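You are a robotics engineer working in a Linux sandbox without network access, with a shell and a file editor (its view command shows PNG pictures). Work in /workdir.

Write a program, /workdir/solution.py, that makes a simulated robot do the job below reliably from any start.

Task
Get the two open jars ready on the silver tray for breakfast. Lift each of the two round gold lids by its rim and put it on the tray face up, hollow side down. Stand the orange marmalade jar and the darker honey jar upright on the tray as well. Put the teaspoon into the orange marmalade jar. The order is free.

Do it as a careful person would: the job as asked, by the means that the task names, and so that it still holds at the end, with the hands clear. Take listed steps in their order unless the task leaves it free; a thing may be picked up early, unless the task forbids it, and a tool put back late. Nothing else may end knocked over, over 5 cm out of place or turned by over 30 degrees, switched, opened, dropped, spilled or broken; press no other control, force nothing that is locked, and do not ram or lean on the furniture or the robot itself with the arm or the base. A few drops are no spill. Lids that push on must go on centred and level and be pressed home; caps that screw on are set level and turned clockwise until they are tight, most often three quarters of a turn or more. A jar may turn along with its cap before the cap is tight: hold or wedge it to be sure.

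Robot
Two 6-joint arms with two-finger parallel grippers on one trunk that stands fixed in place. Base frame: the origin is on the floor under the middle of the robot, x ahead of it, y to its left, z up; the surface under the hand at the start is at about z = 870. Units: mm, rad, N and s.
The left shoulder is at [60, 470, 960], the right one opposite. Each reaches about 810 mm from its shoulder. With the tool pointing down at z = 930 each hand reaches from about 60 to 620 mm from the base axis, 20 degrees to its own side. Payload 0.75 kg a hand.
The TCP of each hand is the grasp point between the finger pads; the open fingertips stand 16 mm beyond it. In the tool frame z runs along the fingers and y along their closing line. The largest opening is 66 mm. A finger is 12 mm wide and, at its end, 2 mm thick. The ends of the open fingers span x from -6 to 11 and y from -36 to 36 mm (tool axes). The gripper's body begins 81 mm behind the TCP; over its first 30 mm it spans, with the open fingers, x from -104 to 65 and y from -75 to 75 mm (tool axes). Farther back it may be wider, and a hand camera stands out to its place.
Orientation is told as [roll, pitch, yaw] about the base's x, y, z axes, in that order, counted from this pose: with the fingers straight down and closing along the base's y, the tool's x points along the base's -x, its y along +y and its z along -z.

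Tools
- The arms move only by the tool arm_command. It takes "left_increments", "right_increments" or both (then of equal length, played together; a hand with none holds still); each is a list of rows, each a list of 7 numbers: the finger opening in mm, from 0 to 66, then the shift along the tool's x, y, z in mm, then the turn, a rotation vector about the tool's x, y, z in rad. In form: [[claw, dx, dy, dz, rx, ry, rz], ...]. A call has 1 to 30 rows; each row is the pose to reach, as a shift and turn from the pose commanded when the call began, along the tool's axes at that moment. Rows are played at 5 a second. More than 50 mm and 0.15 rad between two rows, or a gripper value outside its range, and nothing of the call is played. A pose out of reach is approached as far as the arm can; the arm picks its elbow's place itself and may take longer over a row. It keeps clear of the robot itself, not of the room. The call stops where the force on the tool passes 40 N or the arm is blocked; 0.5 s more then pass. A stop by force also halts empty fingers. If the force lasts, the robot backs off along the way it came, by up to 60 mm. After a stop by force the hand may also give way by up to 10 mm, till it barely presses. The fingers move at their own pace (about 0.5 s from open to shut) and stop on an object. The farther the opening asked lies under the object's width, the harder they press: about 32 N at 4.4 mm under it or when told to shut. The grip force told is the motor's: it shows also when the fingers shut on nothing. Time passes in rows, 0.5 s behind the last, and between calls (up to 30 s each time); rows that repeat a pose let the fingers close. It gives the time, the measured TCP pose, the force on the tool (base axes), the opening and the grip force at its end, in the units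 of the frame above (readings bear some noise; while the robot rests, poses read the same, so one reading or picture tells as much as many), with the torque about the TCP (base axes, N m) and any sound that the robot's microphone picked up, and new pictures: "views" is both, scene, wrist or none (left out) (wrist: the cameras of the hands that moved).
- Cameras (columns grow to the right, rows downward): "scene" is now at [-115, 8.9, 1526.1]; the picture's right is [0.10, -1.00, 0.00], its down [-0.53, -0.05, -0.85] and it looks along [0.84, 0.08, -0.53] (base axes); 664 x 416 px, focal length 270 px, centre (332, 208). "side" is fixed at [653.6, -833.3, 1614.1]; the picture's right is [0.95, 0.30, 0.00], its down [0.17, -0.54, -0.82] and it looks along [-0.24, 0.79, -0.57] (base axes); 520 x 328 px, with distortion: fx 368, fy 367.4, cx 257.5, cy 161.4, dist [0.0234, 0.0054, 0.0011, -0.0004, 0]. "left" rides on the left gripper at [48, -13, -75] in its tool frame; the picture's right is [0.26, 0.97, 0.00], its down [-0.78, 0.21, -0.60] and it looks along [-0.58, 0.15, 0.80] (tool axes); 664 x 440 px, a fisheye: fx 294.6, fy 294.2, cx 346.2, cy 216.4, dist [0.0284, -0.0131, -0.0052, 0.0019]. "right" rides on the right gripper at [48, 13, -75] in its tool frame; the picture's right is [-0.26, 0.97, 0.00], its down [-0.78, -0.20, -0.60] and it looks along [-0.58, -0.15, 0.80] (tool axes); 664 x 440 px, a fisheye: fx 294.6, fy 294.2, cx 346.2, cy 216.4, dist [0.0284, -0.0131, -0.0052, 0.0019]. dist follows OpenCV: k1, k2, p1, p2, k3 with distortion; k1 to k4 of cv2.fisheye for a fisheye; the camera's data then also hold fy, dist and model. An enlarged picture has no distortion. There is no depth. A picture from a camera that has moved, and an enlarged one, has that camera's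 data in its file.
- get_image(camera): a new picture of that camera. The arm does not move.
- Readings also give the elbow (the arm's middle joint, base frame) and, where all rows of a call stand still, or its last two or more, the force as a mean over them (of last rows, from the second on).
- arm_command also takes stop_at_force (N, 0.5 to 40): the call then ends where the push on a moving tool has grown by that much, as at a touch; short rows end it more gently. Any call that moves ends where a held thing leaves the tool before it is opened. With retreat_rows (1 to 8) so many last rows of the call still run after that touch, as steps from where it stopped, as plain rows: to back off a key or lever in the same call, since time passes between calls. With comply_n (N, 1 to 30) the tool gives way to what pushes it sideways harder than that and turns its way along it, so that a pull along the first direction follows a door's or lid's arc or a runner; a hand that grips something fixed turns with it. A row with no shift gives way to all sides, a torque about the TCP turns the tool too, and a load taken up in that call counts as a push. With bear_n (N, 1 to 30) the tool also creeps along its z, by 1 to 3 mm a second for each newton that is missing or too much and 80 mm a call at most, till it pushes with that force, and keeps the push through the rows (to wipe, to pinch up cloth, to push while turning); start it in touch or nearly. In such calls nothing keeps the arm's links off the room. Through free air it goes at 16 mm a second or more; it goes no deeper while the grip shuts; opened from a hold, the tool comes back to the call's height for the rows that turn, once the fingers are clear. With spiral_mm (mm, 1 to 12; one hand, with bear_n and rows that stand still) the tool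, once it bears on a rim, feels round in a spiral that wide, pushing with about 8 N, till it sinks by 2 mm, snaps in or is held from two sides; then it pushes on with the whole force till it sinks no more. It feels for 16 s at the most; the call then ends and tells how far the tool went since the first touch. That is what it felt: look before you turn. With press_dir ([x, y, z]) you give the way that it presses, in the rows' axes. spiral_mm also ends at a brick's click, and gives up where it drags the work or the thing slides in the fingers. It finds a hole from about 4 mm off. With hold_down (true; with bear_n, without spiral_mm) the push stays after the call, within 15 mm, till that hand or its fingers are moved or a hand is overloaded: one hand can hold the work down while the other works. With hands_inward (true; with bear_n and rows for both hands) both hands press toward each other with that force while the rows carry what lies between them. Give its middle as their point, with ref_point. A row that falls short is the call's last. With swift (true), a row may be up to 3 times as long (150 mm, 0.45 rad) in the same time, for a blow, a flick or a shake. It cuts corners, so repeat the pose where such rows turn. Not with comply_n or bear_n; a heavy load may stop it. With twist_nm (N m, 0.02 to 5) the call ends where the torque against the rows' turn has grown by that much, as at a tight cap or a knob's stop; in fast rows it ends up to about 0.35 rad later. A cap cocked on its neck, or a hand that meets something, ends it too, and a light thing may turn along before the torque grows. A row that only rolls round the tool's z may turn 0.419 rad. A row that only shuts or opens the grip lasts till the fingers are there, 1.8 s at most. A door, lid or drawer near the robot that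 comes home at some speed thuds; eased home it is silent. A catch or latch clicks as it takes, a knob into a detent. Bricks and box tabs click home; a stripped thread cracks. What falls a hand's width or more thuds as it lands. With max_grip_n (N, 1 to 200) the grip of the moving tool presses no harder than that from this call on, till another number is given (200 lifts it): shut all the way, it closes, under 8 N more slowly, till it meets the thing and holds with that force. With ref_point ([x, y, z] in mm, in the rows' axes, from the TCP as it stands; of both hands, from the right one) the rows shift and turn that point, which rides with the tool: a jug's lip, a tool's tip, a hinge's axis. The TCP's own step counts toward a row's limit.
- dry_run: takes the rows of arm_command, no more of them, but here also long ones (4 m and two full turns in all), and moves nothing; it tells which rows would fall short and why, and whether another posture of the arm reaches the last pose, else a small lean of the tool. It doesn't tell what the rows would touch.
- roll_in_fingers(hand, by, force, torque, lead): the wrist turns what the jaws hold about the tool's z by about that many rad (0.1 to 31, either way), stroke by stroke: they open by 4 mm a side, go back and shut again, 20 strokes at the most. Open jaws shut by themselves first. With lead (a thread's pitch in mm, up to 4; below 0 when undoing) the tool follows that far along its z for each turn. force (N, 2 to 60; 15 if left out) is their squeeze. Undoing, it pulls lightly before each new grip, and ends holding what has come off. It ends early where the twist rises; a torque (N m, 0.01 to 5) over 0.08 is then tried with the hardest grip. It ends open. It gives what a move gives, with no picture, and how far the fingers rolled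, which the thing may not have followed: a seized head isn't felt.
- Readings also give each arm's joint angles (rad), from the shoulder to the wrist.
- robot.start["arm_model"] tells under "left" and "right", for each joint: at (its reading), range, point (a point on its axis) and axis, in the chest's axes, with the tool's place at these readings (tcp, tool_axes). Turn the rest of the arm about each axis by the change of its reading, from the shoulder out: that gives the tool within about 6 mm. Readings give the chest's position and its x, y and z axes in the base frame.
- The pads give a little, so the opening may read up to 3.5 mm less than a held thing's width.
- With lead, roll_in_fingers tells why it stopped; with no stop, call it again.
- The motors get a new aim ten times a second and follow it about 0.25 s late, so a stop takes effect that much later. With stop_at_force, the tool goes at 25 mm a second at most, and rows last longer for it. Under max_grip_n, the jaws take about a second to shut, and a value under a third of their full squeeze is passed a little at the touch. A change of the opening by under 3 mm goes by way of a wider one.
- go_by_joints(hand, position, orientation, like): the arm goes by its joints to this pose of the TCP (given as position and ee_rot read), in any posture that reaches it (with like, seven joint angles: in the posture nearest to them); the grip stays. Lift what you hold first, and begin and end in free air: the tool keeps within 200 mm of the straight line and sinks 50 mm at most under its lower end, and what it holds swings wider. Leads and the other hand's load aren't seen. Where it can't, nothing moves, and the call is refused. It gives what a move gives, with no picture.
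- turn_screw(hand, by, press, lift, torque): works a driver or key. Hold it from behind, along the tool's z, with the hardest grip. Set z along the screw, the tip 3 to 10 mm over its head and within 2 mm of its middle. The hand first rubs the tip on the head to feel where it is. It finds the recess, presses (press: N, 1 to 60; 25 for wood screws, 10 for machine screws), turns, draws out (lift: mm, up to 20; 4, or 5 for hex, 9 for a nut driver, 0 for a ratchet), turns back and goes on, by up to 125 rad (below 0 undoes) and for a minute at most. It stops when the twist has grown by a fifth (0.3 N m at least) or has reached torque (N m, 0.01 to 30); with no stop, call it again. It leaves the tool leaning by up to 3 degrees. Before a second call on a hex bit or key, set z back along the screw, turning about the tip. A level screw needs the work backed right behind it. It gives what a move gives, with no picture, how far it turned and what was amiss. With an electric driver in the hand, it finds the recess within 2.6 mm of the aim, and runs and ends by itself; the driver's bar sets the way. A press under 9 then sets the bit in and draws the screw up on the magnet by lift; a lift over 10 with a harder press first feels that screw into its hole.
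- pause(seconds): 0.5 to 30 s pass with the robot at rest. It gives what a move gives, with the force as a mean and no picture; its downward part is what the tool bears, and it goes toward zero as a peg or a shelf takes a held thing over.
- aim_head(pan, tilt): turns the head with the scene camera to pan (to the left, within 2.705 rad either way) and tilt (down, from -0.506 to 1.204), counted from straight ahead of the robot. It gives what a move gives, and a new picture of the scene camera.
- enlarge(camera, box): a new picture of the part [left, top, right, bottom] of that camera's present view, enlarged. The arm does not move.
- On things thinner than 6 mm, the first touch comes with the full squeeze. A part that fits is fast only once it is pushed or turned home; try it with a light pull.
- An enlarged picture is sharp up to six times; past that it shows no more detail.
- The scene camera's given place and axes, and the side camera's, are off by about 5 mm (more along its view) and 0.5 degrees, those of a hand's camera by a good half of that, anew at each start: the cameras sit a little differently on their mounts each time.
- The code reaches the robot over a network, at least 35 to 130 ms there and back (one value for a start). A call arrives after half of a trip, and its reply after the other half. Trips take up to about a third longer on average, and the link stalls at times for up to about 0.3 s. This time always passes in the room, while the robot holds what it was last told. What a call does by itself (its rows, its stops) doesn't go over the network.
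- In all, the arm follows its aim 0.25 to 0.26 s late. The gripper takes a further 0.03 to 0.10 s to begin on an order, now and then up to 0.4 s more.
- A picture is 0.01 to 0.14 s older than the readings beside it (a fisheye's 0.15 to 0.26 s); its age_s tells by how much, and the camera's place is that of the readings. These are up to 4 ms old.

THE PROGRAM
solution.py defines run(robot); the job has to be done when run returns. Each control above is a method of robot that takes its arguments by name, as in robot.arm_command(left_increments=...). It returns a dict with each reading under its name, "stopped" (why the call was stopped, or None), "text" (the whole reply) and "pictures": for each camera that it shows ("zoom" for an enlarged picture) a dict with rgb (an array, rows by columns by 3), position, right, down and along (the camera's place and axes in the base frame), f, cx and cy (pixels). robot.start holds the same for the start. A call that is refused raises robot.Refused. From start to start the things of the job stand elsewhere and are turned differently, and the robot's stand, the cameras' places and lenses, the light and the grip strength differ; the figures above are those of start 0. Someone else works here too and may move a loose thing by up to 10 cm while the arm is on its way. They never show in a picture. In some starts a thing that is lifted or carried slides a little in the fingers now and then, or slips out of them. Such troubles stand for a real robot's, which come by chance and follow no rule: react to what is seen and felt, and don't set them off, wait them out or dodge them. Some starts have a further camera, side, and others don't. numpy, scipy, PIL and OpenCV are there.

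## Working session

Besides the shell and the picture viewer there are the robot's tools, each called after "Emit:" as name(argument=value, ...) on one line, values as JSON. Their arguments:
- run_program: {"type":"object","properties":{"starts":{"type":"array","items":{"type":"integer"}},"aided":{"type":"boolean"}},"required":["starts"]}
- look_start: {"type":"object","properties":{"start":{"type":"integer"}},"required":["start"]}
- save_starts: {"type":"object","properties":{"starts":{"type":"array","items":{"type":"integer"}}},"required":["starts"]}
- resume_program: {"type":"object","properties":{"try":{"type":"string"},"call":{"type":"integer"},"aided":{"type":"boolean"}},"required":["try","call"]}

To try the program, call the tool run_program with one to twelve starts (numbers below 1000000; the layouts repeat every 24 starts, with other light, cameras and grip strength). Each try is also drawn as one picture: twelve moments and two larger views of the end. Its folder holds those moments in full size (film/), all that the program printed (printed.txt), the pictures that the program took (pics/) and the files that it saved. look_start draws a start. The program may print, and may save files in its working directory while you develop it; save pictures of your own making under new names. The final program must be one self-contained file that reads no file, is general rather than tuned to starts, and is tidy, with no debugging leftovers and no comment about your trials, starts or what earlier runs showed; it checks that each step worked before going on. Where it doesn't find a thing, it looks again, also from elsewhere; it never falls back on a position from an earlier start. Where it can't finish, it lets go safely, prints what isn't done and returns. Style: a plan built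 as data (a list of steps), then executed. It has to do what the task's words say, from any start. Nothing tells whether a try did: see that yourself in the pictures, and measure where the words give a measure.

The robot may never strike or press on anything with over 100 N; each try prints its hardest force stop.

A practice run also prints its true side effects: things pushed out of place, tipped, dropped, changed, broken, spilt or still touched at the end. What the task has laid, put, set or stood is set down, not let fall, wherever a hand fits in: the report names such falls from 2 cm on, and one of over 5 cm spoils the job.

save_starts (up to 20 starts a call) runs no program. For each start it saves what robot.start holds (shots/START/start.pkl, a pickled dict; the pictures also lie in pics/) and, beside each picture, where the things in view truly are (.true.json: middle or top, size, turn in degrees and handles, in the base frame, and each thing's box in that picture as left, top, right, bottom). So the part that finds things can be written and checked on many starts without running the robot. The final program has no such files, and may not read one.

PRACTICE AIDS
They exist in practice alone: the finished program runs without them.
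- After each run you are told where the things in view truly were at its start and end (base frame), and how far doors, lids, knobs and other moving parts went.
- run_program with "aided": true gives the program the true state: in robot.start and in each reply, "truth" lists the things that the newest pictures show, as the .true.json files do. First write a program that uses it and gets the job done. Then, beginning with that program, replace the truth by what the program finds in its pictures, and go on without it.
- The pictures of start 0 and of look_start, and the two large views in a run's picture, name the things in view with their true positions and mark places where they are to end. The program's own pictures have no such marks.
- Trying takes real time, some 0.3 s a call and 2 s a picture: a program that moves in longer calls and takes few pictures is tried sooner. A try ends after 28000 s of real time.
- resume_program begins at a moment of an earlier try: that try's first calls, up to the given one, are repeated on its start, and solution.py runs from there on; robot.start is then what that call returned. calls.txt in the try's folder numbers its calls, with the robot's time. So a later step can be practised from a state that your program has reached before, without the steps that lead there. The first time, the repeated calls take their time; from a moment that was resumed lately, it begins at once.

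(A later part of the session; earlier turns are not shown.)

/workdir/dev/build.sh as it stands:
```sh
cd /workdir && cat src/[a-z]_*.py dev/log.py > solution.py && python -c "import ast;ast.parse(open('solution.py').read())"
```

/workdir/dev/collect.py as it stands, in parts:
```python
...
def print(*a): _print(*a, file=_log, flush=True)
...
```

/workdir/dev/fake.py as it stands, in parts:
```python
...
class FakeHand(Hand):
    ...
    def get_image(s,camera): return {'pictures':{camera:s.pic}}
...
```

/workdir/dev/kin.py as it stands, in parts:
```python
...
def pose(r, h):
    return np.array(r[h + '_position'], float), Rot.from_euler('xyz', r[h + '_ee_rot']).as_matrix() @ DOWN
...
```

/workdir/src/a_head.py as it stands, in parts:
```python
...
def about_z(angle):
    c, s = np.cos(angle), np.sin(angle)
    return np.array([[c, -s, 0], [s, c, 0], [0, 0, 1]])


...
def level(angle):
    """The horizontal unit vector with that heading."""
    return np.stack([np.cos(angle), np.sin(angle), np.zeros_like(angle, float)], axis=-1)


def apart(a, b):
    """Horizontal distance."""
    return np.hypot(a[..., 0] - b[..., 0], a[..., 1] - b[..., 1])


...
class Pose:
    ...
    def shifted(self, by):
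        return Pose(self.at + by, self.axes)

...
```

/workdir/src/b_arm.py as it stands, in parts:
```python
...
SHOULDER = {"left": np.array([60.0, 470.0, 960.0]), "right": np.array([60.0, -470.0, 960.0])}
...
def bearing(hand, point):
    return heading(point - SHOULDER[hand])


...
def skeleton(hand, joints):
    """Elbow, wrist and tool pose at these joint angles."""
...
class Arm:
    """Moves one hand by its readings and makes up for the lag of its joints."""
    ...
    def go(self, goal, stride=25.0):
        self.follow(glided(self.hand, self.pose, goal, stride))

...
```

```bash
cd /workdir && (sed -n '/^215 /,/^26[0-9] /p' runs/024_start12/log.txt | grep -v 'NOTE' | head -14;  grep 'touch\|look down' runs/024_start12/log.txt | sed -n '11,40p') | cut -c1-200 | sed 's/  */ /g'; echo; sed -n '1,22p' runs/024_start16/log.txt | cut -c1-200 | sed 's/  */ /g'; awk '$1>=22 && $1<=42' runs/024_start16/joints.txt
```

```text
215 430 touch [ 1.3 -0.4 -0.2]
216 432 down err [-32.2 -0. 11.8] deg [-0.1 -1.5 0.1] w 53.2 F [-3.6 -0.5 -2.6] q [0.08, -0.14, 2.46, -0.0, -0.38, 0.02]
216 432 look down true [488.0, -422.0] foot [873.0, 979.0] tilt 2 yaw 142.0
239 473 scene fir [ 611. -406.][12. -7.] cup [ 863. -332.] hon [ 705. -421.][18. -8.] sec [ 504. -335.][10. -6.] tra [ 594. -376.][ 0. -4.] mar [ 502. -431.][ 12. -10.] tea [676. 576.][390. 758.] 0.
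239 473 STEP marmalade jar right 45 0.0 0 [ 481.6 -431.1 870. ]
242 485 sight marmalade jar sup 0.61 vis 0.94 cov 0.75 at [ 491.2 -419.1 878. ] moved [-10.7 11.7 8. ] tilt [-1.6 -2.3] mount 1.00 true [490.0, -421.0] foot [874.0, 977.0] tilt 0 yaw 142.0
244 487 sight marmalade jar sup 0.64 vis 0.93 cov 0.76 at [ 491.3 -418.2 877.7] moved [ 0.2 1. -0.3] tilt [-2.2 -2.4] mount 1.00 true [490.0, -421.0] foot [874.0, 977.0] tilt 0 yaw 142.0
246 489 sight marmalade jar sup 0.69 vis 0.87 cov 0.76 at [ 490.9 -421.4 877.1] moved [-0.5 -3.2 -0.6] tilt [-2.3 -2.3] mount 1.00 true [490.0, -421.0] foot [874.0, 977.0] tilt 0 yaw 142.0
248 491 sight marmalade jar sup 0.52 vis 0.83 cov 0.75 at [ 491.2 -422.7 877.1] moved [ 0.3 -1.3 0. ] tilt [-2.4 -2.1] mount 1.00 true [490.0, -421.0] foot [874.0, 977.0] tilt 0 yaw 142.0
251 497 TROUBLE the right hand does not see the marmalade jar where it was
290 569 touch [ 2.1 -1.2 -6.3 -9.2 -9.4 -9.2]
291 570 look down true [470.0, -436.0] foot [874.0, 978.0] tilt 1 yaw 140.0

 7 10 scene fir [518. 415.][-2. 10.] sec [ 511. -107.][-9. 8.] cup [895. 199.] tra [602. 154.][-8. 9.] tea [395. 337.][-2. 9.] hon [ 708. -122.][-11. 8.] mar [729. 426.][ 2. 10.] 0.93 /0.63/1
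 7 10 STEP honey jar right 75 0.0 0 [545.1 84.7 870. ]
 18 41 sight honey jar sup 0.83 vis 1.00 cov 0.32 at [ 719.4 -131.6 871.8] moved [ 11.4 -10. 1.8] tilt [-2.6 -0.8] mount 1.00 true [719.0, -130.0] foot [870.0, 966.0] tilt 0 yaw -118.0
 20 43 sight honey jar sup 0.76 vis 0.89 cov 0.31 at [ 721.5 -132.5 872. ] moved [ 2.1 -1. 0.2] tilt [-3.2 -0.7] mount 1.00 true [719.0, -130.0] foot [870.0, 966.0] tilt 0 yaw -118.0
 22 46 sight honey jar sup 0.82 vis 0.58 cov 0.05 at [ 725.4 -142. 872.3] moved [ 3.8 -9.5 0.3] tilt [-1.9 0.3] mount 1.00 true [719.0, -130.0] foot [870.0, 966.0] tilt 0 yaw -118.0
 24 47 sight honey jar sup 0.82 vis 0.57 cov 0.05 at [ 724.3 -142. 871.9] moved [-1.1 -0. -0.4] tilt [-0.9 0.1] mount 1.00 true [719.0, -130.0] foot [870.0, 966.0] tilt 0 yaw -118.0
 25 50 grasp err [-0.7 -0.2 1.6] deg [-0.2 -0.2 0. ] w 65.9 F [-25.5 -1.2 2.2] q [0.46, 0.82, 1.13, 0.0, -0.13, -0.01]
 27 53 gripped err [-0.7 0.1 1.2] deg [-0.3 -0. 0.1] w 54.3 F [ 3.9 -1.5 -0.3] q [0.46, 0.82, 1.13, -0.0, -0.13, -0.01]
 28 56 lifted err [ 0.4 -0.8 4. ] deg [ 0.1 -0.5 -0.1] w 53.1 F [-18.4 -2.1 -9.4] q [0.46, 0.81, 0.95, 0.0, 0.04, 0.0]
 28 56 look lifted true [734.0, -126.0] foot [922.0, 1019.0] tilt 1 yaw -118.0
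 29 59 STOPPED stopped in row 13 (right hand): the force on the tool passed its limit at 40 N (the readings are from after the stop); the commanded pose is now the measured one
 36 70 touch [ -0.1 -6. -10.7 -13.5 -13.9 -14.3]
 37 71 down err [-9.4 -7.4 -2.3] deg [ 0.1 -1.4 -0.5] w 53.1 F [9.6 1.3 6.4] q [0.45, 0.84, 1.08, -0.01, -0.11, -0.01]
 37 71 look down true [729.0, -136.0] foot [870.0, 966.0] tilt 0 yaw -117.0
 41 80 TROUBLE the right arm was stopped: stopped in row 13 (right hand): the force on the tool passed its limit at 40 N (the readings are from after the stop); the commanded pose is now the measur
 46 88 scene fir [518. 415.][-2. 10.] sec [ 511. -107.][-9. 8.] cup [895. 199.] tra [602. 154.][-8. 9.] tea [395. 337.][-2. 9.] hon [ 717. -127.][-12. 9.] mar [729. 426.][ 2. 10.] 0.93 /0.63/1
 46 88 STEP first lid left 25 0.0 0 [575. 238.3 870. ]
 49 106 sight first lid sup 0.97 vis 1.00 cov 0.74 at [516.8 406.5 867.6] moved [-1.7 -8.7 -2.4] tilt [ 0.2 -3.6] mount 0.98 true [520.0, 405.0] foot [870.0, 884.0] tilt 0 yaw -180.0
 51 108 sight first lid sup 0.92 vis 1.00 cov 0.93 at [517.8 402.3 867.9] moved [ 1. -4.2 0.3] tilt [ 0.4 -4.3] mount 0.98 true [520.0, 405.0] foot [870.0, 884.0] tilt 0 yaw -180.0
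 53 110 sight first lid sup 0.90 vis 1.00 cov 0.92 at [518.2 402.8 868.2] moved [0.4 0.5 0.3] tilt [ 0.4 -4.6] mount 0.98 true [520.0, 405.0] foot [870.0, 884.0] tilt 0 yaw -180.0
 55 111 sight first lid sup 0.91 vis 1.00 cov 0.97 at [518.7 401.7 868. ] moved [ 0.5 -1.1 -0.2] tilt [ 0.4 -4.5] mount 0.98 true [520.0, 405.0] foot [870.0, 884.0] tilt 0 yaw -180.0
 56 113 grasp err [-0.4 0.2 -0.2] deg [0.3 0.4 0.1] w 66.1 F [-15.7 0.9 1.7] q [-0.15, 0.24, 1.93, -0.01, 0.55, 0.18]
23 r n 2 q   461   677  1342     5  -215    -7 | lag     5    30    14     5     5     0 | z 979.9 F [-7.5  1.1 -4.3]
25 r n11 q   459   816  1130     0  -132    -5 | lag     3     5    19     0    -4    -5 | z 963.9 F [-25.5  -1.2   2.2]
26 r n 2 q   458   817  1129    -2  -129    -6 | lag    -1    32     6    -3     7    -1 | z 963.2 F [-2.6 -1.  -2.8]
27 r n 4 q   459   816  1128     0  -128    -8 | lag     0    32     6     0     7    -2 | z 963.5 F [ 3.9 -1.5 -0.3]
28 r n 9 q   458   814   951     1    44     1 | lag    -1    47    19     1     9     1 | z 1017.5 F [-18.4  -2.1  -9.4]
29 r n28 q   586   813   973     1    42     3 | lag  -235   109   -42     1    57     2 | z 1007.9 F [-23.1  -1.1  -3.8]
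30 r n19 q   456   841   952    -5    44   -14 | lag     0    46    21    -5    18    -5 | z 996.5 F [-29.1   5.4  -4.4]
31 r n 5 q   456   842  1009     0   -15   -21 | lag     0    50     6     3    19    -7 | z 979.4 F [ 4.4 -1.4  0.5]
32 r n 3 q   453   842  1027    -1   -28   -16 | lag     2    49    12     3    18    -3 | z 973.5 F [6.7 0.8 0.7]
33 r n 2 q   450   841  1043    -3   -40   -23 | lag     1    49    13     3    20    -6 | z 968.8 F [ 9.3  2.1 -0.4]
34 r n 2 q   448   843  1053    -7   -57   -21 | lag     4    51     9     1    17    -5 | z 966.0 F [11.8  3.6  0.3]
35 r n 2 q   445   842  1065   -14   -79   -19 | lag     2    48     9    -5     8    -3 | z 965.6 F [18.   5.3  1.4]
36 r n 4 q   445   841  1076   -10  -101   -15 | lag     0    48     2     0     2     4 | z 965.2 F [21.6  1.9  1.6]
37 r n 2 q   445   841  1078    -8  -106   -13 | lag     0    32     9     2    -1     2 | z 965.2 F [9.5 1.4 6.4]
38 r n 4 q   444   841  1079   -14  -108    -9 | lag    -1    32    10    -4    -3     5 | z 965.3 F [-4.7 -0.6 -1.4]
39 r n 9 q   444   720  1293    -9  -171   -15 | lag     0    77     1     6    12    -6 | z 964.4 F [25.4  1.7 -5.5]
40 r n 7 q   437   446  1622   -20  -226   -16 | lag    -1    67     5    -3    10    -7 | z 1008.2 F [20.5  1.6 -4.1]
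41 r n 7 q   437   224  1744   -18  -125   -17 | lag    -5    70    -8    -5     9    -8 | z 1069.3 F [18.5 -1.1 -2.5]
42 r n27 q  -464  -260  1520    51  1898     2 | lag    39    42     1    51     4     0 | z 1157.2 F [ 2.5  0.9 -5. ]
```

```bash
cd /workdir && grep 'STEP\|drawn\|lifted err\|gripped\|STOPPED\|look down\|carried err' runs/024_start16/log.txt | sed 's/the force on.*//' | sed -n '11,62p' | cut -c1-150 | sed 's/  */ /g'; grep -h 'drawn' runs/02[14]*/log.txt | cut -c1-150 | sed 's/  */ /g'
```

```text
 76 145 STEP honey jar right 75 0.0 0 [600.6 42. 870. ]
 90 169 gripped err [ 0.4 -0. 2.2] deg [ 0.1 -0.3 -0.1] w 53.4 F [ 4.5 -1.4 -0.3] q [0.45, 0.84, 1.07, 0.0, -0.11, -0.0]
 91 171 lifted err [ 0.5 -0. 4.1] deg [ 0.2 -0.4 -0. ] w 52.7 F [-20.2 -0.9 -10.7] q [0.44, 0.84, 0.89, -0.0, 0.08, 0.0]
 92 173 STOPPED stopped in row 6 (right hand): 
100 183 look down true [734.0, -147.0] foot [870.0, 967.0] tilt 0 yaw -116.0
109 200 STEP honey jar right 75 0.0 0 [600.6 42. 870. ]
121 228 gripped err [-0.1 1.3 2.6] deg [ 0.2 -0.1 0.3] w 52.8 F [8.1 0.7 0.2] q [0.43, 0.83, 1.09, -0.01, -0.11, 0.0]
122 230 lifted err [-0.1 -0. 0.9] deg [ 0.2 -0.5 0.1] w 52.1 F [-16.2 -0.3 -10.7] q [0.43, 0.83, 0.93, -0.0, 0.05, 0.0]
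123 233 STOPPED stopped in row 10 (right hand): 
131 244 look down true [755.0, -181.0] foot [869.0, 968.0] tilt 2 yaw -115.0
140 260 STEP honey jar right 65 0.0 30 [558.6 42.5 870. ]
154 290 gripped err [-0.7 -1.2 2.9] deg [-0. 0.3 -0.1] w 54.1 F [ 3.2 -0.7 -0.5] q [0.38, 0.85, 0.96, 0.0, 0.15, -0.0]
155 291 STOPPED stopped in row 3 (right hand): 
162 301 look down true [762.0, -182.0] foot [869.0, 969.0] tilt 2 yaw -113.0
171 317 STEP honey jar right 75 0.0 0 [614.6 41.8 870. ]
185 346 gripped err [0.3 1.3 2.6] deg [-0.3 -0.4 0. ] w 52.8 F [ 2.8 -1.4 -0.5] q [0.37, 0.88, 1.0, 0.0, -0.08, -0.01]
186 349 lifted err [ 0.1 -0. 1.3] deg [ 0. -0.2 0. ] w 51.9 F [-17.4 -0.8 -10.9] q [0.37, 0.88, 0.83, 0.0, 0.1, -0.0]
187 351 STOPPED stopped in row 9 (right hand): 
193 360 look down true [769.0, -189.0] foot [870.0, 966.0] tilt 0 yaw -115.0
202 377 STEP honey jar right 65 0.0 30 [572.6 42.4 870. ]
216 407 gripped err [0.6 0.6 2.6] deg [ 0.1 -0.2 0.3] w 54.4 F [-12.8 1.5 -0.9] q [0.36, 0.91, 0.84, -0.01, 0.21, 0.0]
217 408 STOPPED stopped in row 3 (right hand): 
218 411 STOPPED stopped in row 11 (right hand): 
221 415 STOPPED stopped in row 2 (right hand): 
222 416 look down true [772.0, -189.0] foot [870.0, 967.0] tilt 1 yaw -114.0
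231 431 STEP honey jar right 75 0.0 0 [614.6 41.8 870. ]
245 461 gripped err [-0.8 1.3 0.9] deg [ 0.1 -0. 0.5] w 53.5 F [ 4.6 1.5 -0.5] q [0.36, 0.91, 0.96, -0.01, -0.06, -0.0]
246 464 lifted err [0.1 1.3 1.8] deg [-0. -0.3 0.2] w 51.5 F [-20.1 -1.3 -11.1] q [0.36, 0.9, 0.79, 0.0, 0.11, -0.0]
247 466 STOPPED stopped in row 11 (right hand): 
254 477 look down true [784.0, -211.0] foot [870.0, 967.0] tilt 1 yaw -116.0
263 494 STEP honey jar right 65 0.0 60 [544.6 42.7 870. ]
279 524 gripped err [-0.8 1.2 2.1] deg [ 0. -0.1 0.1] w 54.5 F [1.8 0.7 0. ] q [0.33, 0.94, 0.79, -0.0, 0.23, 0.01]
280 525 STOPPED stopped in row 4 (right hand): 
281 528 STOPPED stopped in row 9 (right hand): 
283 530 STOPPED stopped in row 2 (right hand): 
284 531 look down true [783.0, -212.0] foot [869.0, 970.0] tilt 3 yaw -116.0
293 546 STEP honey jar right 75 0.0 0 [628.6 41.7 870. ]
305 575 gripped err [0.6 1. 2.4] deg [-0.2 -0.2 0.2] w 53.2 F [-8.7 -0.3 0.1] q [0.33, 0.92, 0.94, -0.0, -0.04, -0.0]
306 577 lifted err [ 1.1 -0.5 8.3] deg [ 0. -1. 0.1] w 51.7 F [-25. 0.4 -10.4] q [0.33, 0.91, 0.75, -0.0, 0.13, 0.0]
307 581 STOPPED stopped in row 17 (right hand): 
314 594 look down true [786.0, -215.0] foot [870.0, 967.0] tilt 1 yaw -117.0
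323 611 STEP honey jar right 65 0.0 60 [544.6 42.7 870. ]
335 638 gripped err [-2.7 0.5 -6.3] deg [ 0. 0.3 -0.2] w 61.2 F [26.2 0.4 0. ] q [0.33, 0.94, 0.82, 0.01, 0.19, 0.0]
336 640 STOPPED stopped in row 3 (right hand): 
337 642 STOPPED stopped in row 11 (right hand): 
341 647 look down true [789.0, -216.0] foot [869.0, 968.0] tilt 2 yaw -117.0
350 663 STEP honey jar right 75 0.0 0 [614.8 55.8 870. ]
362 692 gripped err [-0.5 0.4 1.8] deg [-0.2 -0.2 0.1] w 53.3 F [21.1 2.8 -0.7] q [0.32, 0.94, 0.9, -0.0, -0.03, -0.0]
363 694 lifted err [ 0.4 -0.4 2.9] deg [-0. -0.5 0.2] w 51.7 F [-21. 1.8 -11.2] q [0.32, 0.94, 0.73, -0.0, 0.14, -0.0]
364 696 STOPPED stopped in row 8 (right hand): 
370 704 look down true [793.0, -222.0] foot [870.0, 967.0] tilt 1 yaw -117.0
379 721 STEP honey jar right 65 0.0 60 [544.6 42.7 870. ]
 79 132 drawn err [1.9 0.2 1.6] deg [ 0.2 -0.6 -0.2] w 53.5 F [26.9 0.3 -7.6] q [-0.11, 0.54, 1.42, -0.0, 0.18, -0.05]
108 189 drawn err [ 2.6 -0.9 7.1] deg [-0.2 -1.3 -0.2] w 52.0 F [22.5 -0.8 -8.9] q [0.25, 0.53, 1.56, 0.0, -0.11, 0.0]
209 410 drawn err [1. 0.1 5.4] deg [-0.3 -1. 0.1] w 53.7 F [25.2 -1.3 -7.9] q [1.06, 0.5, 1.56, 0.0, -0.1, 0.02]
```

```bash
cd /workdir && cp solution.py dev/solution_024.py && cat src/a_head.py src/b_arm.py > solution.py && cat >> solution.py <<'EOF'
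def LOG(*a): pass
np.set_printoptions(precision=1, suppress=True)
def run(robot):
    arm = Arm(robot, "right"); arm.opening = 0.0
    arm.aim = skeleton("right", np.array([459, 784, 1122, 0, -135, -6]) / 1000)[2]
    start = arm.pose; out = level(bearing("right", start.at))
    last = {}
    send = robot.arm_command
    class R:
        def arm_command(self, **k):
            last["r"] = send(**k); return last["r"]
    arm.robot = R()
    def tell(tag):
        t = [t for t in robot.get_image(camera="scene")["truth"] if t["name"] == "honey jar"][0]
        print(tag, "r %.0f dz %.1f" % (apart(arm.pose.at, SHOULDER["right"]), arm.pose.at[2] - start.at[2]), "F", np.array(last["r"]["right_contact_force"]) @ about_z(arm.joints[0]),
              "w %.1f" % arm.width, "jar r %.0f" % apart(np.array(t["centre"]), SHOULDER["right"]), t["foot_top_z"], "tilt", t["tilt"])
    for load, to, stride in ((0, -60, 3), (0, 0, 3), (0.4, -60, 3), (0, 20, 3), (0, -60, 3), (0, 20, 3), (0.4, -60, 3), (0, 40, 3), (0, -60, 3)):
        arm.load = load
        try:
            arm.go(start.shifted(to * out), stride)
            tell("load %s to %s" % (load, to))
        except Stopped as e:
            tell("load %s to %s STOP %s" % (load, to, str(e)[26:46]))
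EOF
```

```text
(no output)
```

Emit:
resume_program(try="024_start16", call=27, aided=true)

```text
start 16: the program ran to its end; ended at 138 s after 27 calls; force stops 0; side effects: honey is still touched; picture: runs/025_start16/film.png
truly, at the start (base frame, mm): lid middle [520.0, 405.0, 877.0], turned -180.0 degrees; baking tray middle [610.0, 145.0, 879.0], turned -90.0 degrees; lid middle [520.0, -115.0, 877.0], turned -180.0 degrees; honey jar middle [719.0, -130.0, 918.0], turned -118.0 degrees; orange marmalade jar middle [727.0, 416.0, 921.0], turned 5.0 degrees; teaspoon middle [397.0, 328.0, 877.0], turned -106.0 degrees
truly, at the end (base frame, mm): lid middle [520.0, 405.0, 877.0], turned -180.0 degrees; baking tray middle [610.0, 145.0, 879.0], turned -90.0 degrees; lid middle [520.0, -115.0, 877.0], turned -180.0 degrees; honey jar middle [666.0, -157.0, 918.0], turned -116.0 degrees; orange marmalade jar middle [727.0, 416.0, 921.0], turned 5.0 degrees; teaspoon middle [397.0, 328.0, 877.0], turned -106.0 degrees; island upper wide drawer middle [615.0, 0.0, 599.0], slid to 0.0 (shut 0.0, open 430.0); red cup middle [900.0, 195.0, 940.0], turned -180.0 degrees
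truly, parts that move: island upper wide drawer slides from 0 (shut) to 430 (open) mm: 0 at the start, 0 to 0 on the way, 0 at the end
load 0 to -60 r 673 dz 2.4 F [21.7  0.6 -4.7] w 53.3 jar r 683 [869.0, 968.0] tilt 2
load 0 to 0 r 732 dz 1.8 F [-25.4   1.2   1.9] w 53.2 jar r 740 [870.0, 966.0] tilt 0
load 0.4 to -60 r 673 dz 1.8 F [22.5  0.7 -7. ] w 53.2 jar r 682 [870.0, 966.0] tilt 0
load 0 to 20 r 754 dz 1.8 F [-28.9  -1.8   2. ] w 53.2 jar r 761 [870.0, 966.0] tilt 0
load 0 to -60 r 674 dz 1.7 F [22.   1.  -5.3] w 53.2 jar r 683 [870.0, 966.0] tilt 0
load 0 to 20 r 752 dz 1.9 F [-28.1   1.5   2.8] w 53.2 jar r 760 [870.0, 966.0] tilt 0
load 0.4 to -60 r 674 dz 1.8 F [23.7 -0.7 -5.9] w 53.2 jar r 683 [870.0, 967.0] tilt 0
load 0 to 40 r 773 dz 1.9 F [-35.2   0.5   0.9] w 53.0 jar r 781 [870.0, 967.0] tilt 0
load 0 to -60 r 674 dz 2.0 F [22.9  0.6 -4.5] w 53.0 jar r 682 [870.0, 966.0] tilt 0
```

```bash
cd /workdir && sh dev/build.sh && wc -l src/*.py dev/log.py solution.py && cat src/a_head.py src/b_arm.py
```

```text
   115 src/a_head.py
   233 src/b_arm.py
   133 src/c_view.py
   150 src/d_shapes.py
   150 src/e_find.py
   288 src/f_plan.py
    93 src/g_hand.py
   214 src/h_do.py
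    99 dev/log.py
  1475 solution.py
  2950 total
"""Breakfast tray: two lids and two open jars go onto the tray, the teaspoon into the marmalade.

The head camera surveys the counter, a plan (a list of steps) is made from what it shows, and
the steps are carried out one by one. Each grasp is steered by the hand's own camera. After
each step the counter is surveyed again, and the plan is made anew if anything is amiss.
Units are mm and rad, in the base frame unless the tool frame is named.
"""
import copy
import itertools
import re
from dataclasses import dataclass, replace

import cv2
import numpy as np
from scipy.spatial.transform import Rotation

TABLE = 870.0
AHEAD, LEFT, UP = np.eye(3)
HANDS = ("left", "right")
OPEN = 66.0


class Trouble(Exception):
    """A step did not work out; the counter has to be looked at again."""


class Stopped(Trouble):
    """The robot broke off a move."""


# ---------------------------------------------------------------- geometry

def unit(v):
    return v / np.maximum(np.linalg.norm(v, axis=-1, keepdims=True), 1e-9)


def wrap(angle):
    return (angle + np.pi) % (2 * np.pi) - np.pi


def turn(vector):
    return Rotation.from_rotvec(vector).as_matrix()


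def turn_of(matrix):
    return Rotation.from_matrix(matrix).as_rotvec()


def about_y(angle):
    c, s = np.cos(angle), np.sin(angle)
    return np.array([[c, 0, s], [0, 1, 0], [-s, 0, c]])


def about_z(angle):
    c, s = np.cos(angle), np.sin(angle)
    return np.array([[c, -s, 0], [s, c, 0], [0, 0, 1]])


def heading(vector):
    return np.arctan2(vector[..., 1], vector[..., 0])


def level(angle):
    """The horizontal unit vector with that heading."""
    return np.stack([np.cos(angle), np.sin(angle), np.zeros_like(angle, float)], axis=-1)


def apart(a, b):
    """Horizontal distance."""
    return np.hypot(a[..., 0] - b[..., 0], a[..., 1] - b[..., 1])


@dataclass(frozen=True, eq=False)
class Pose:
    at: np.ndarray
    axes: np.ndarray

    def place(self, points):
        """From this frame to the base frame."""
        return self.at + np.asarray(points, float) @ self.axes.T

    def local(self, points):
        """From the base frame to this frame."""
        return (np.asarray(points, float) - self.at) @ self.axes

    def times(self, inner):
        return Pose(self.place(inner.at), self.axes @ inner.axes)

    def holding(self, outer):
        """The other pose as seen from this frame."""
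        return Pose(self.local(outer.at), self.axes.T @ outer.axes)

    def inverse(self):
        return Pose(-self.at @ self.axes, self.axes.T)

    def shifted(self, by):
        return Pose(self.at + by, self.axes)

    def turned(self, vector, pivot):
        matrix = turn(vector)
        return Pose(pivot + matrix @ (self.at - pivot), matrix @ self.axes)

    def toward(self, other, part):
        rotation = turn(part * turn_of(other.axes @ self.axes.T))
        return Pose(self.at + part * (other.at - self.at), rotation @ self.axes)

    def gap(self, other):
        """Distance and angle to the other pose."""
        return np.linalg.norm(other.at - self.at), np.linalg.norm(turn_of(other.axes @ self.axes.T))


def upright(at, yaw=0.0):
    return Pose(np.array(at, float), about_z(yaw))


# ---------------------------------------------------------------- arm kinematics

FINGERS_DOWN = np.diag([-1.0, 1.0, -1.0])
SHOULDER = {"left": np.array([60.0, 470.0, 960.0]), "right": np.array([60.0, -470.0, 960.0])}
UPPER_ARM, UPPER_BEND = np.hypot(300.0, 60.0), np.arctan2(60.0, 300.0)
FOREARM, HAND_LENGTH = 300.0, 200.0
WRIST = -HAND_LENGTH * UP
# The wrist is told by its sideways bend, its bend in the arm's plane and its twist.
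JOINT_LOW = np.array([-3.054, -1.815, UPPER_BEND + 0.05, -1.5, -1.832, -3.054])
JOINT_HIGH = np.array([3.054, 1.221, 3.106, 1.5, 2.199, 3.054])


def tool_axes(yaw, pitch, twist=0.0):
    """Fingers leaning by pitch from straight down toward the heading yaw; untwisted, they close level."""
    return about_z(yaw) @ about_y(-pitch) @ FINGERS_DOWN @ about_z(twist)


def bearing(hand, point):
    return heading(point - SHOULDER[hand])


def within_reach(hand, pose):
    """The pose, drawn toward the shoulder if the arm would be stretched."""
    wrist = pose.place(WRIST) - SHOULDER[hand]
    excess = np.hypot(*wrist[:2]) - np.sqrt(585.0 ** 2 - wrist[2] ** 2)
    return pose.shifted(-max(excess, 0) * level(heading(wrist)))


def skeleton(hand, joints):
    """Elbow, wrist and tool pose at these joint angles."""
    swing = about_z(joints[0])
    elbow = SHOULDER[hand] + UPPER_ARM * (swing @ about_y(joints[1] + UPPER_BEND))[:, 2]
    forearm = swing @ about_y(joints[1] + joints[2])
    wrist = elbow + FOREARM * forearm[:, 2]
    axes = forearm @ turn([joints[3], joints[4], 0]) @ about_z(joints[5])
    return elbow, wrist, Pose(wrist + HAND_LENGTH * axes[:, 2], axes)


def joints_for(hand, pose):
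    """Joint angles for a tool pose, elbow up; stretched out if it is too far."""
    wrist = pose.place(WRIST) - SHOULDER[hand]
    bend = np.arccos(np.clip((wrist @ wrist - UPPER_ARM ** 2 - FOREARM ** 2) / (2 * UPPER_ARM * FOREARM), -1, 1))
    lean = np.arctan2(np.hypot(wrist[0], wrist[1]), wrist[2])
    shoulder = lean - np.arctan2(FOREARM * np.sin(bend), UPPER_ARM + FOREARM * np.cos(bend)) - UPPER_BEND
    swing, elbow = heading(wrist), bend + UPPER_BEND
    rest = (about_z(swing) @ about_y(shoulder + elbow)).T @ pose.axes
    wrist_bend = unit(np.cross(UP, rest[:, 2])) * np.arctan2(np.hypot(*rest[:2, 2]), rest[2, 2])
    return np.array([swing, shoulder, elbow, *wrist_bend[:2], heading((turn(-wrist_bend) @ rest)[:, 0])])


def levers(joints):
    """How far the upper arm, the forearm and the hand each reach out, in m."""
    return np.array([UPPER_ARM, FOREARM, HAND_LENGTH]) / 1000 * np.sin(np.cumsum(joints[[1, 2, 4]]) + [UPPER_BEND, 0, 0])


def lag(joints, way, load):
    """How far weight and friction keep the soft joints from their command; load counts in jars."""
    upper, fore, tool = levers(joints)
    own = np.array([0, upper + 0.6 * fore + 0.2 * tool, fore + 0.33 * tool, 0, tool, 0])
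    borne = np.array([0, upper + fore + tool, fore + tool, 0, tool, 0]) * load
    sag = own * [0, 68, 21, 0, 18, 0] + borne * [0, 23, 16, 0, 60, 0]
    friction = [2.8, 7.5, 3, 0, 4, 1.5] + own * [0, 31, 10, 0, 0, 0] + borne * [0, 8, 3, 0, 0, 0]
    return (sag - way * friction) / 1000


def playable(joints):
    """The joints within their ranges; a nearly straight wrist is kept in the arm's plane, or it would have to flip."""
    joints = np.clip(joints, JOINT_LOW, JOINT_HIGH)
    if abs(joints[3]) < 0.06:
        bend = max(abs(joints[4]), 0.015)
        joints[3:5] = np.clip(joints[3], -0.1 * bend, 0.1 * bend), np.copysign(bend, joints[4])
    return joints


def overtaxed(hand, pose):
    """Whether the shoulder is too weak to draw in a jar that is held there."""
    return levers(joints_for(hand, pose)) @ [1.15, 0.75, 0.35] > 0.512


def raised(hand, pose, height):
    """The pose that the elbow alone reaches at that height over this one."""
    joints = joints_for(hand, pose)
    slant = joints[1] + joints[2]
    outward = FOREARM * (np.sqrt(1 - (np.cos(slant) + height / FOREARM) ** 2) - np.sin(slant))
    return pose.shifted(height * UP + outward * level(joints[0]))


def resting(hand, outward):
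    """A pose high over the counter's front edge, with the arm swung outward by that angle."""
    return skeleton(hand, np.array([outward if hand == "left" else -outward, -0.28, 1.53, 0, 1.89, 0]))[2]


def eased(length):
    """Parts of a way of that many strides, starting and ending gently."""
    count = int(np.ceil(1.5 * max(length, 0.1)))
    parts = np.arange(1, count + 1) / count
    return parts * parts * (3 - 2 * parts)


def between(hand, start, goal, part):
    """That part of the way from one point to others, going round the shoulder."""
    shoulder = SHOULDER[hand]
    angle, radius, height = (first + part * (last - first) for first, last in (
        (bearing(hand, start), bearing(hand, goal)), (apart(start, shoulder), apart(goal, shoulder)),
        (start[2] - shoulder[2], goal[..., 2] - shoulder[2])))
    return shoulder + radius[..., None] * level(angle) + height[..., None] * UP


def glided(hand, start, goal, stride):
    """Poses along the way round the shoulder; the tool turns along with the arm's plane."""
    distance, angle = start.gap(goal)
    first, last = (Pose(pose.at, about_z(-bearing(hand, pose.at)) @ pose.axes) for pose in (start, goal))
    ways = [(between(hand, start.at, goal.at, part), first.toward(last, part).axes)
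            for part in eased(max(distance / stride, angle / 0.1))]
    return [Pose(at, about_z(bearing(hand, at)) @ axes) for at, axes in ways]


def swung(hand, start, goal, stride):
    """Poses along the way on which every joint turns evenly."""
    first, last = joints_for(hand, start), joints_for(hand, goal)
    distance, angle = start.gap(goal)
    length = max(distance / stride, max(np.abs(last - first).max(), angle) / 0.12)
    return [skeleton(hand, first + part * (last - first))[2] for part in eased(length)]


class Arm:
    """Moves one hand by its readings and makes up for the lag of its joints."""

    LEAST_TURN = np.array([0.001, 0.002, 0.002, 0.0, 0.004, 0.003])

    def __init__(self, robot, hand):
        self.robot, self.hand = robot, hand
        self.note(robot.start)
        self.aim = self.pose
        self.opening, self.load = OPEN, 0.0

    def note(self, reply):
        hand = self.hand
        axes = Rotation.from_euler("xyz", reply[hand + "_ee_rot"]).as_matrix() @ FINGERS_DOWN
        self.pose = Pose(np.array(reply[hand + "_position"], float), axes)
        self.width = reply[hand + "_gripper_width"]
        self.joints = joints_for(hand, self.pose)

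    def play(self, aims):
        """Sends the aims as rows, as many calls as it takes."""
        dense, last = [], self.aim
        for aim in aims:
            distance, angle = last.gap(aim)
            count = int(max(distance / 48, angle / 0.145)) + 1
            dense += [last.toward(aim, (k + 1) / count) for k in range(count)]
            last = aim
        for first in range(0, len(dense), 30):
            part = dense[first:first + 30]
            steps = [self.aim.holding(aim) for aim in part]
            rows = [[float(v) for v in (self.opening, *s.at, *turn_of(s.axes))] for s in steps]
            self.end_move(self.robot.arm_command(**{self.hand + "_increments": rows}), part)

    def end_move(self, reply, aims):
        """Keeps track of the pose that the robot takes as commanded, also where it broke off."""
        self.note(reply)
        aims = [self.aim, *aims]
        self.aim = aims[-1]
        short = re.search(r"out of reach.*?row (\d+).*?short by ([\d.]+) mm", reply["text"])
        if reply["stopped"]:
            self.aim = skeleton(self.hand, self.joints - lag(self.joints, 0, self.load))[2]
            raise Stopped(f"the {self.hand} arm was stopped: {reply['stopped']}")
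        if short:
            before, missed = aims[int(short[1]) - 1:][:2]
            self.aim = missed.toward(before, min(float(short[2]) / (missed.gap(before)[0] + 1e-3), 1))
            raise Stopped(f"the {self.hand} arm fell short of its goal")

    def follow(self, poses):
        """Goes through the poses, each joint led by its lag."""
        reached, way, aims = self.joints, np.zeros(6), []
        for pose in poses:
            wanted = joints_for(self.hand, pose)
            moves = (np.abs(wanted - reached) > self.LEAST_TURN) | (np.sign(wanted - reached) == way)
            way = np.where(moves, np.sign(wanted - reached), way)
            reached = np.where(moves, wanted, reached)
            aims.append(skeleton(self.hand, playable(reached - lag(reached, way, self.load)))[2])
        self.play(aims + aims[-1:])

    def go(self, goal, stride=25.0):
        self.follow(glided(self.hand, self.pose, goal, stride))

    def swing(self, goal, stride=40.0):
        self.follow(swung(self.hand, self.pose, goal, stride))

    def rise(self, goal, stride):
        """Goes up or down to the goal; with a load to its height by the elbow alone, for the shoulder is weak."""
        if not self.load:
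            return self.go(goal, stride)
        start = Pose(self.pose.at, goal.axes)
        heights = eased(abs(goal.at[2] - start.at[2]) / stride) * (goal.at[2] - start.at[2])
        self.follow([raised(self.hand, start, height) for height in heights])

    def grip(self, opening):
        self.opening = opening
        self.play([self.aim] * 4)

    def touch_down(self, pose, leeway):
        """Sinks from that pose, by up to leeway, till the arm follows no further."""
        heights = [np.inf, self.pose.at[2]]
        for depth in np.arange(4.0, leeway + 1, 4.0):
            try:
                self.rise(pose.shifted(-depth * UP), 4.0)
            except Stopped:
                break
            heights.append(self.pose.at[2])
            if heights[-3] - heights[-1] < 2.5:
                break
        else:
            raise Trouble(f"the {self.hand} hand felt nothing under it")
        LOG('  touch', np.array(heights[1:]) - pose.at[2])
        self.load = 0.0
        self.relax()

    def relax(self):
        """Aims at where the arm is, so that it neither presses nor springs when it lets go."""
        self.follow([self.pose])

    def park(self):
        """Goes out of the head's view, to a pose that is commanded outright."""
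        aim = resting(self.hand, 0.5)
        if self.aim.gap(aim)[0] < 0.01:
            return
        if self.pose.gap(aim)[0] > 60:
            self.swing(aim)
        orientation = Rotation.from_matrix(aim.axes @ FINGERS_DOWN).as_euler("xyz")
        self.end_move(self.robot.go_by_joints(hand=self.hand, position=aim.at.tolist(), orientation=orientation.tolist(),
                                              like=[-0.5, -0.28, 0, 1.53, 0, 1.89, 0]), [aim])
```

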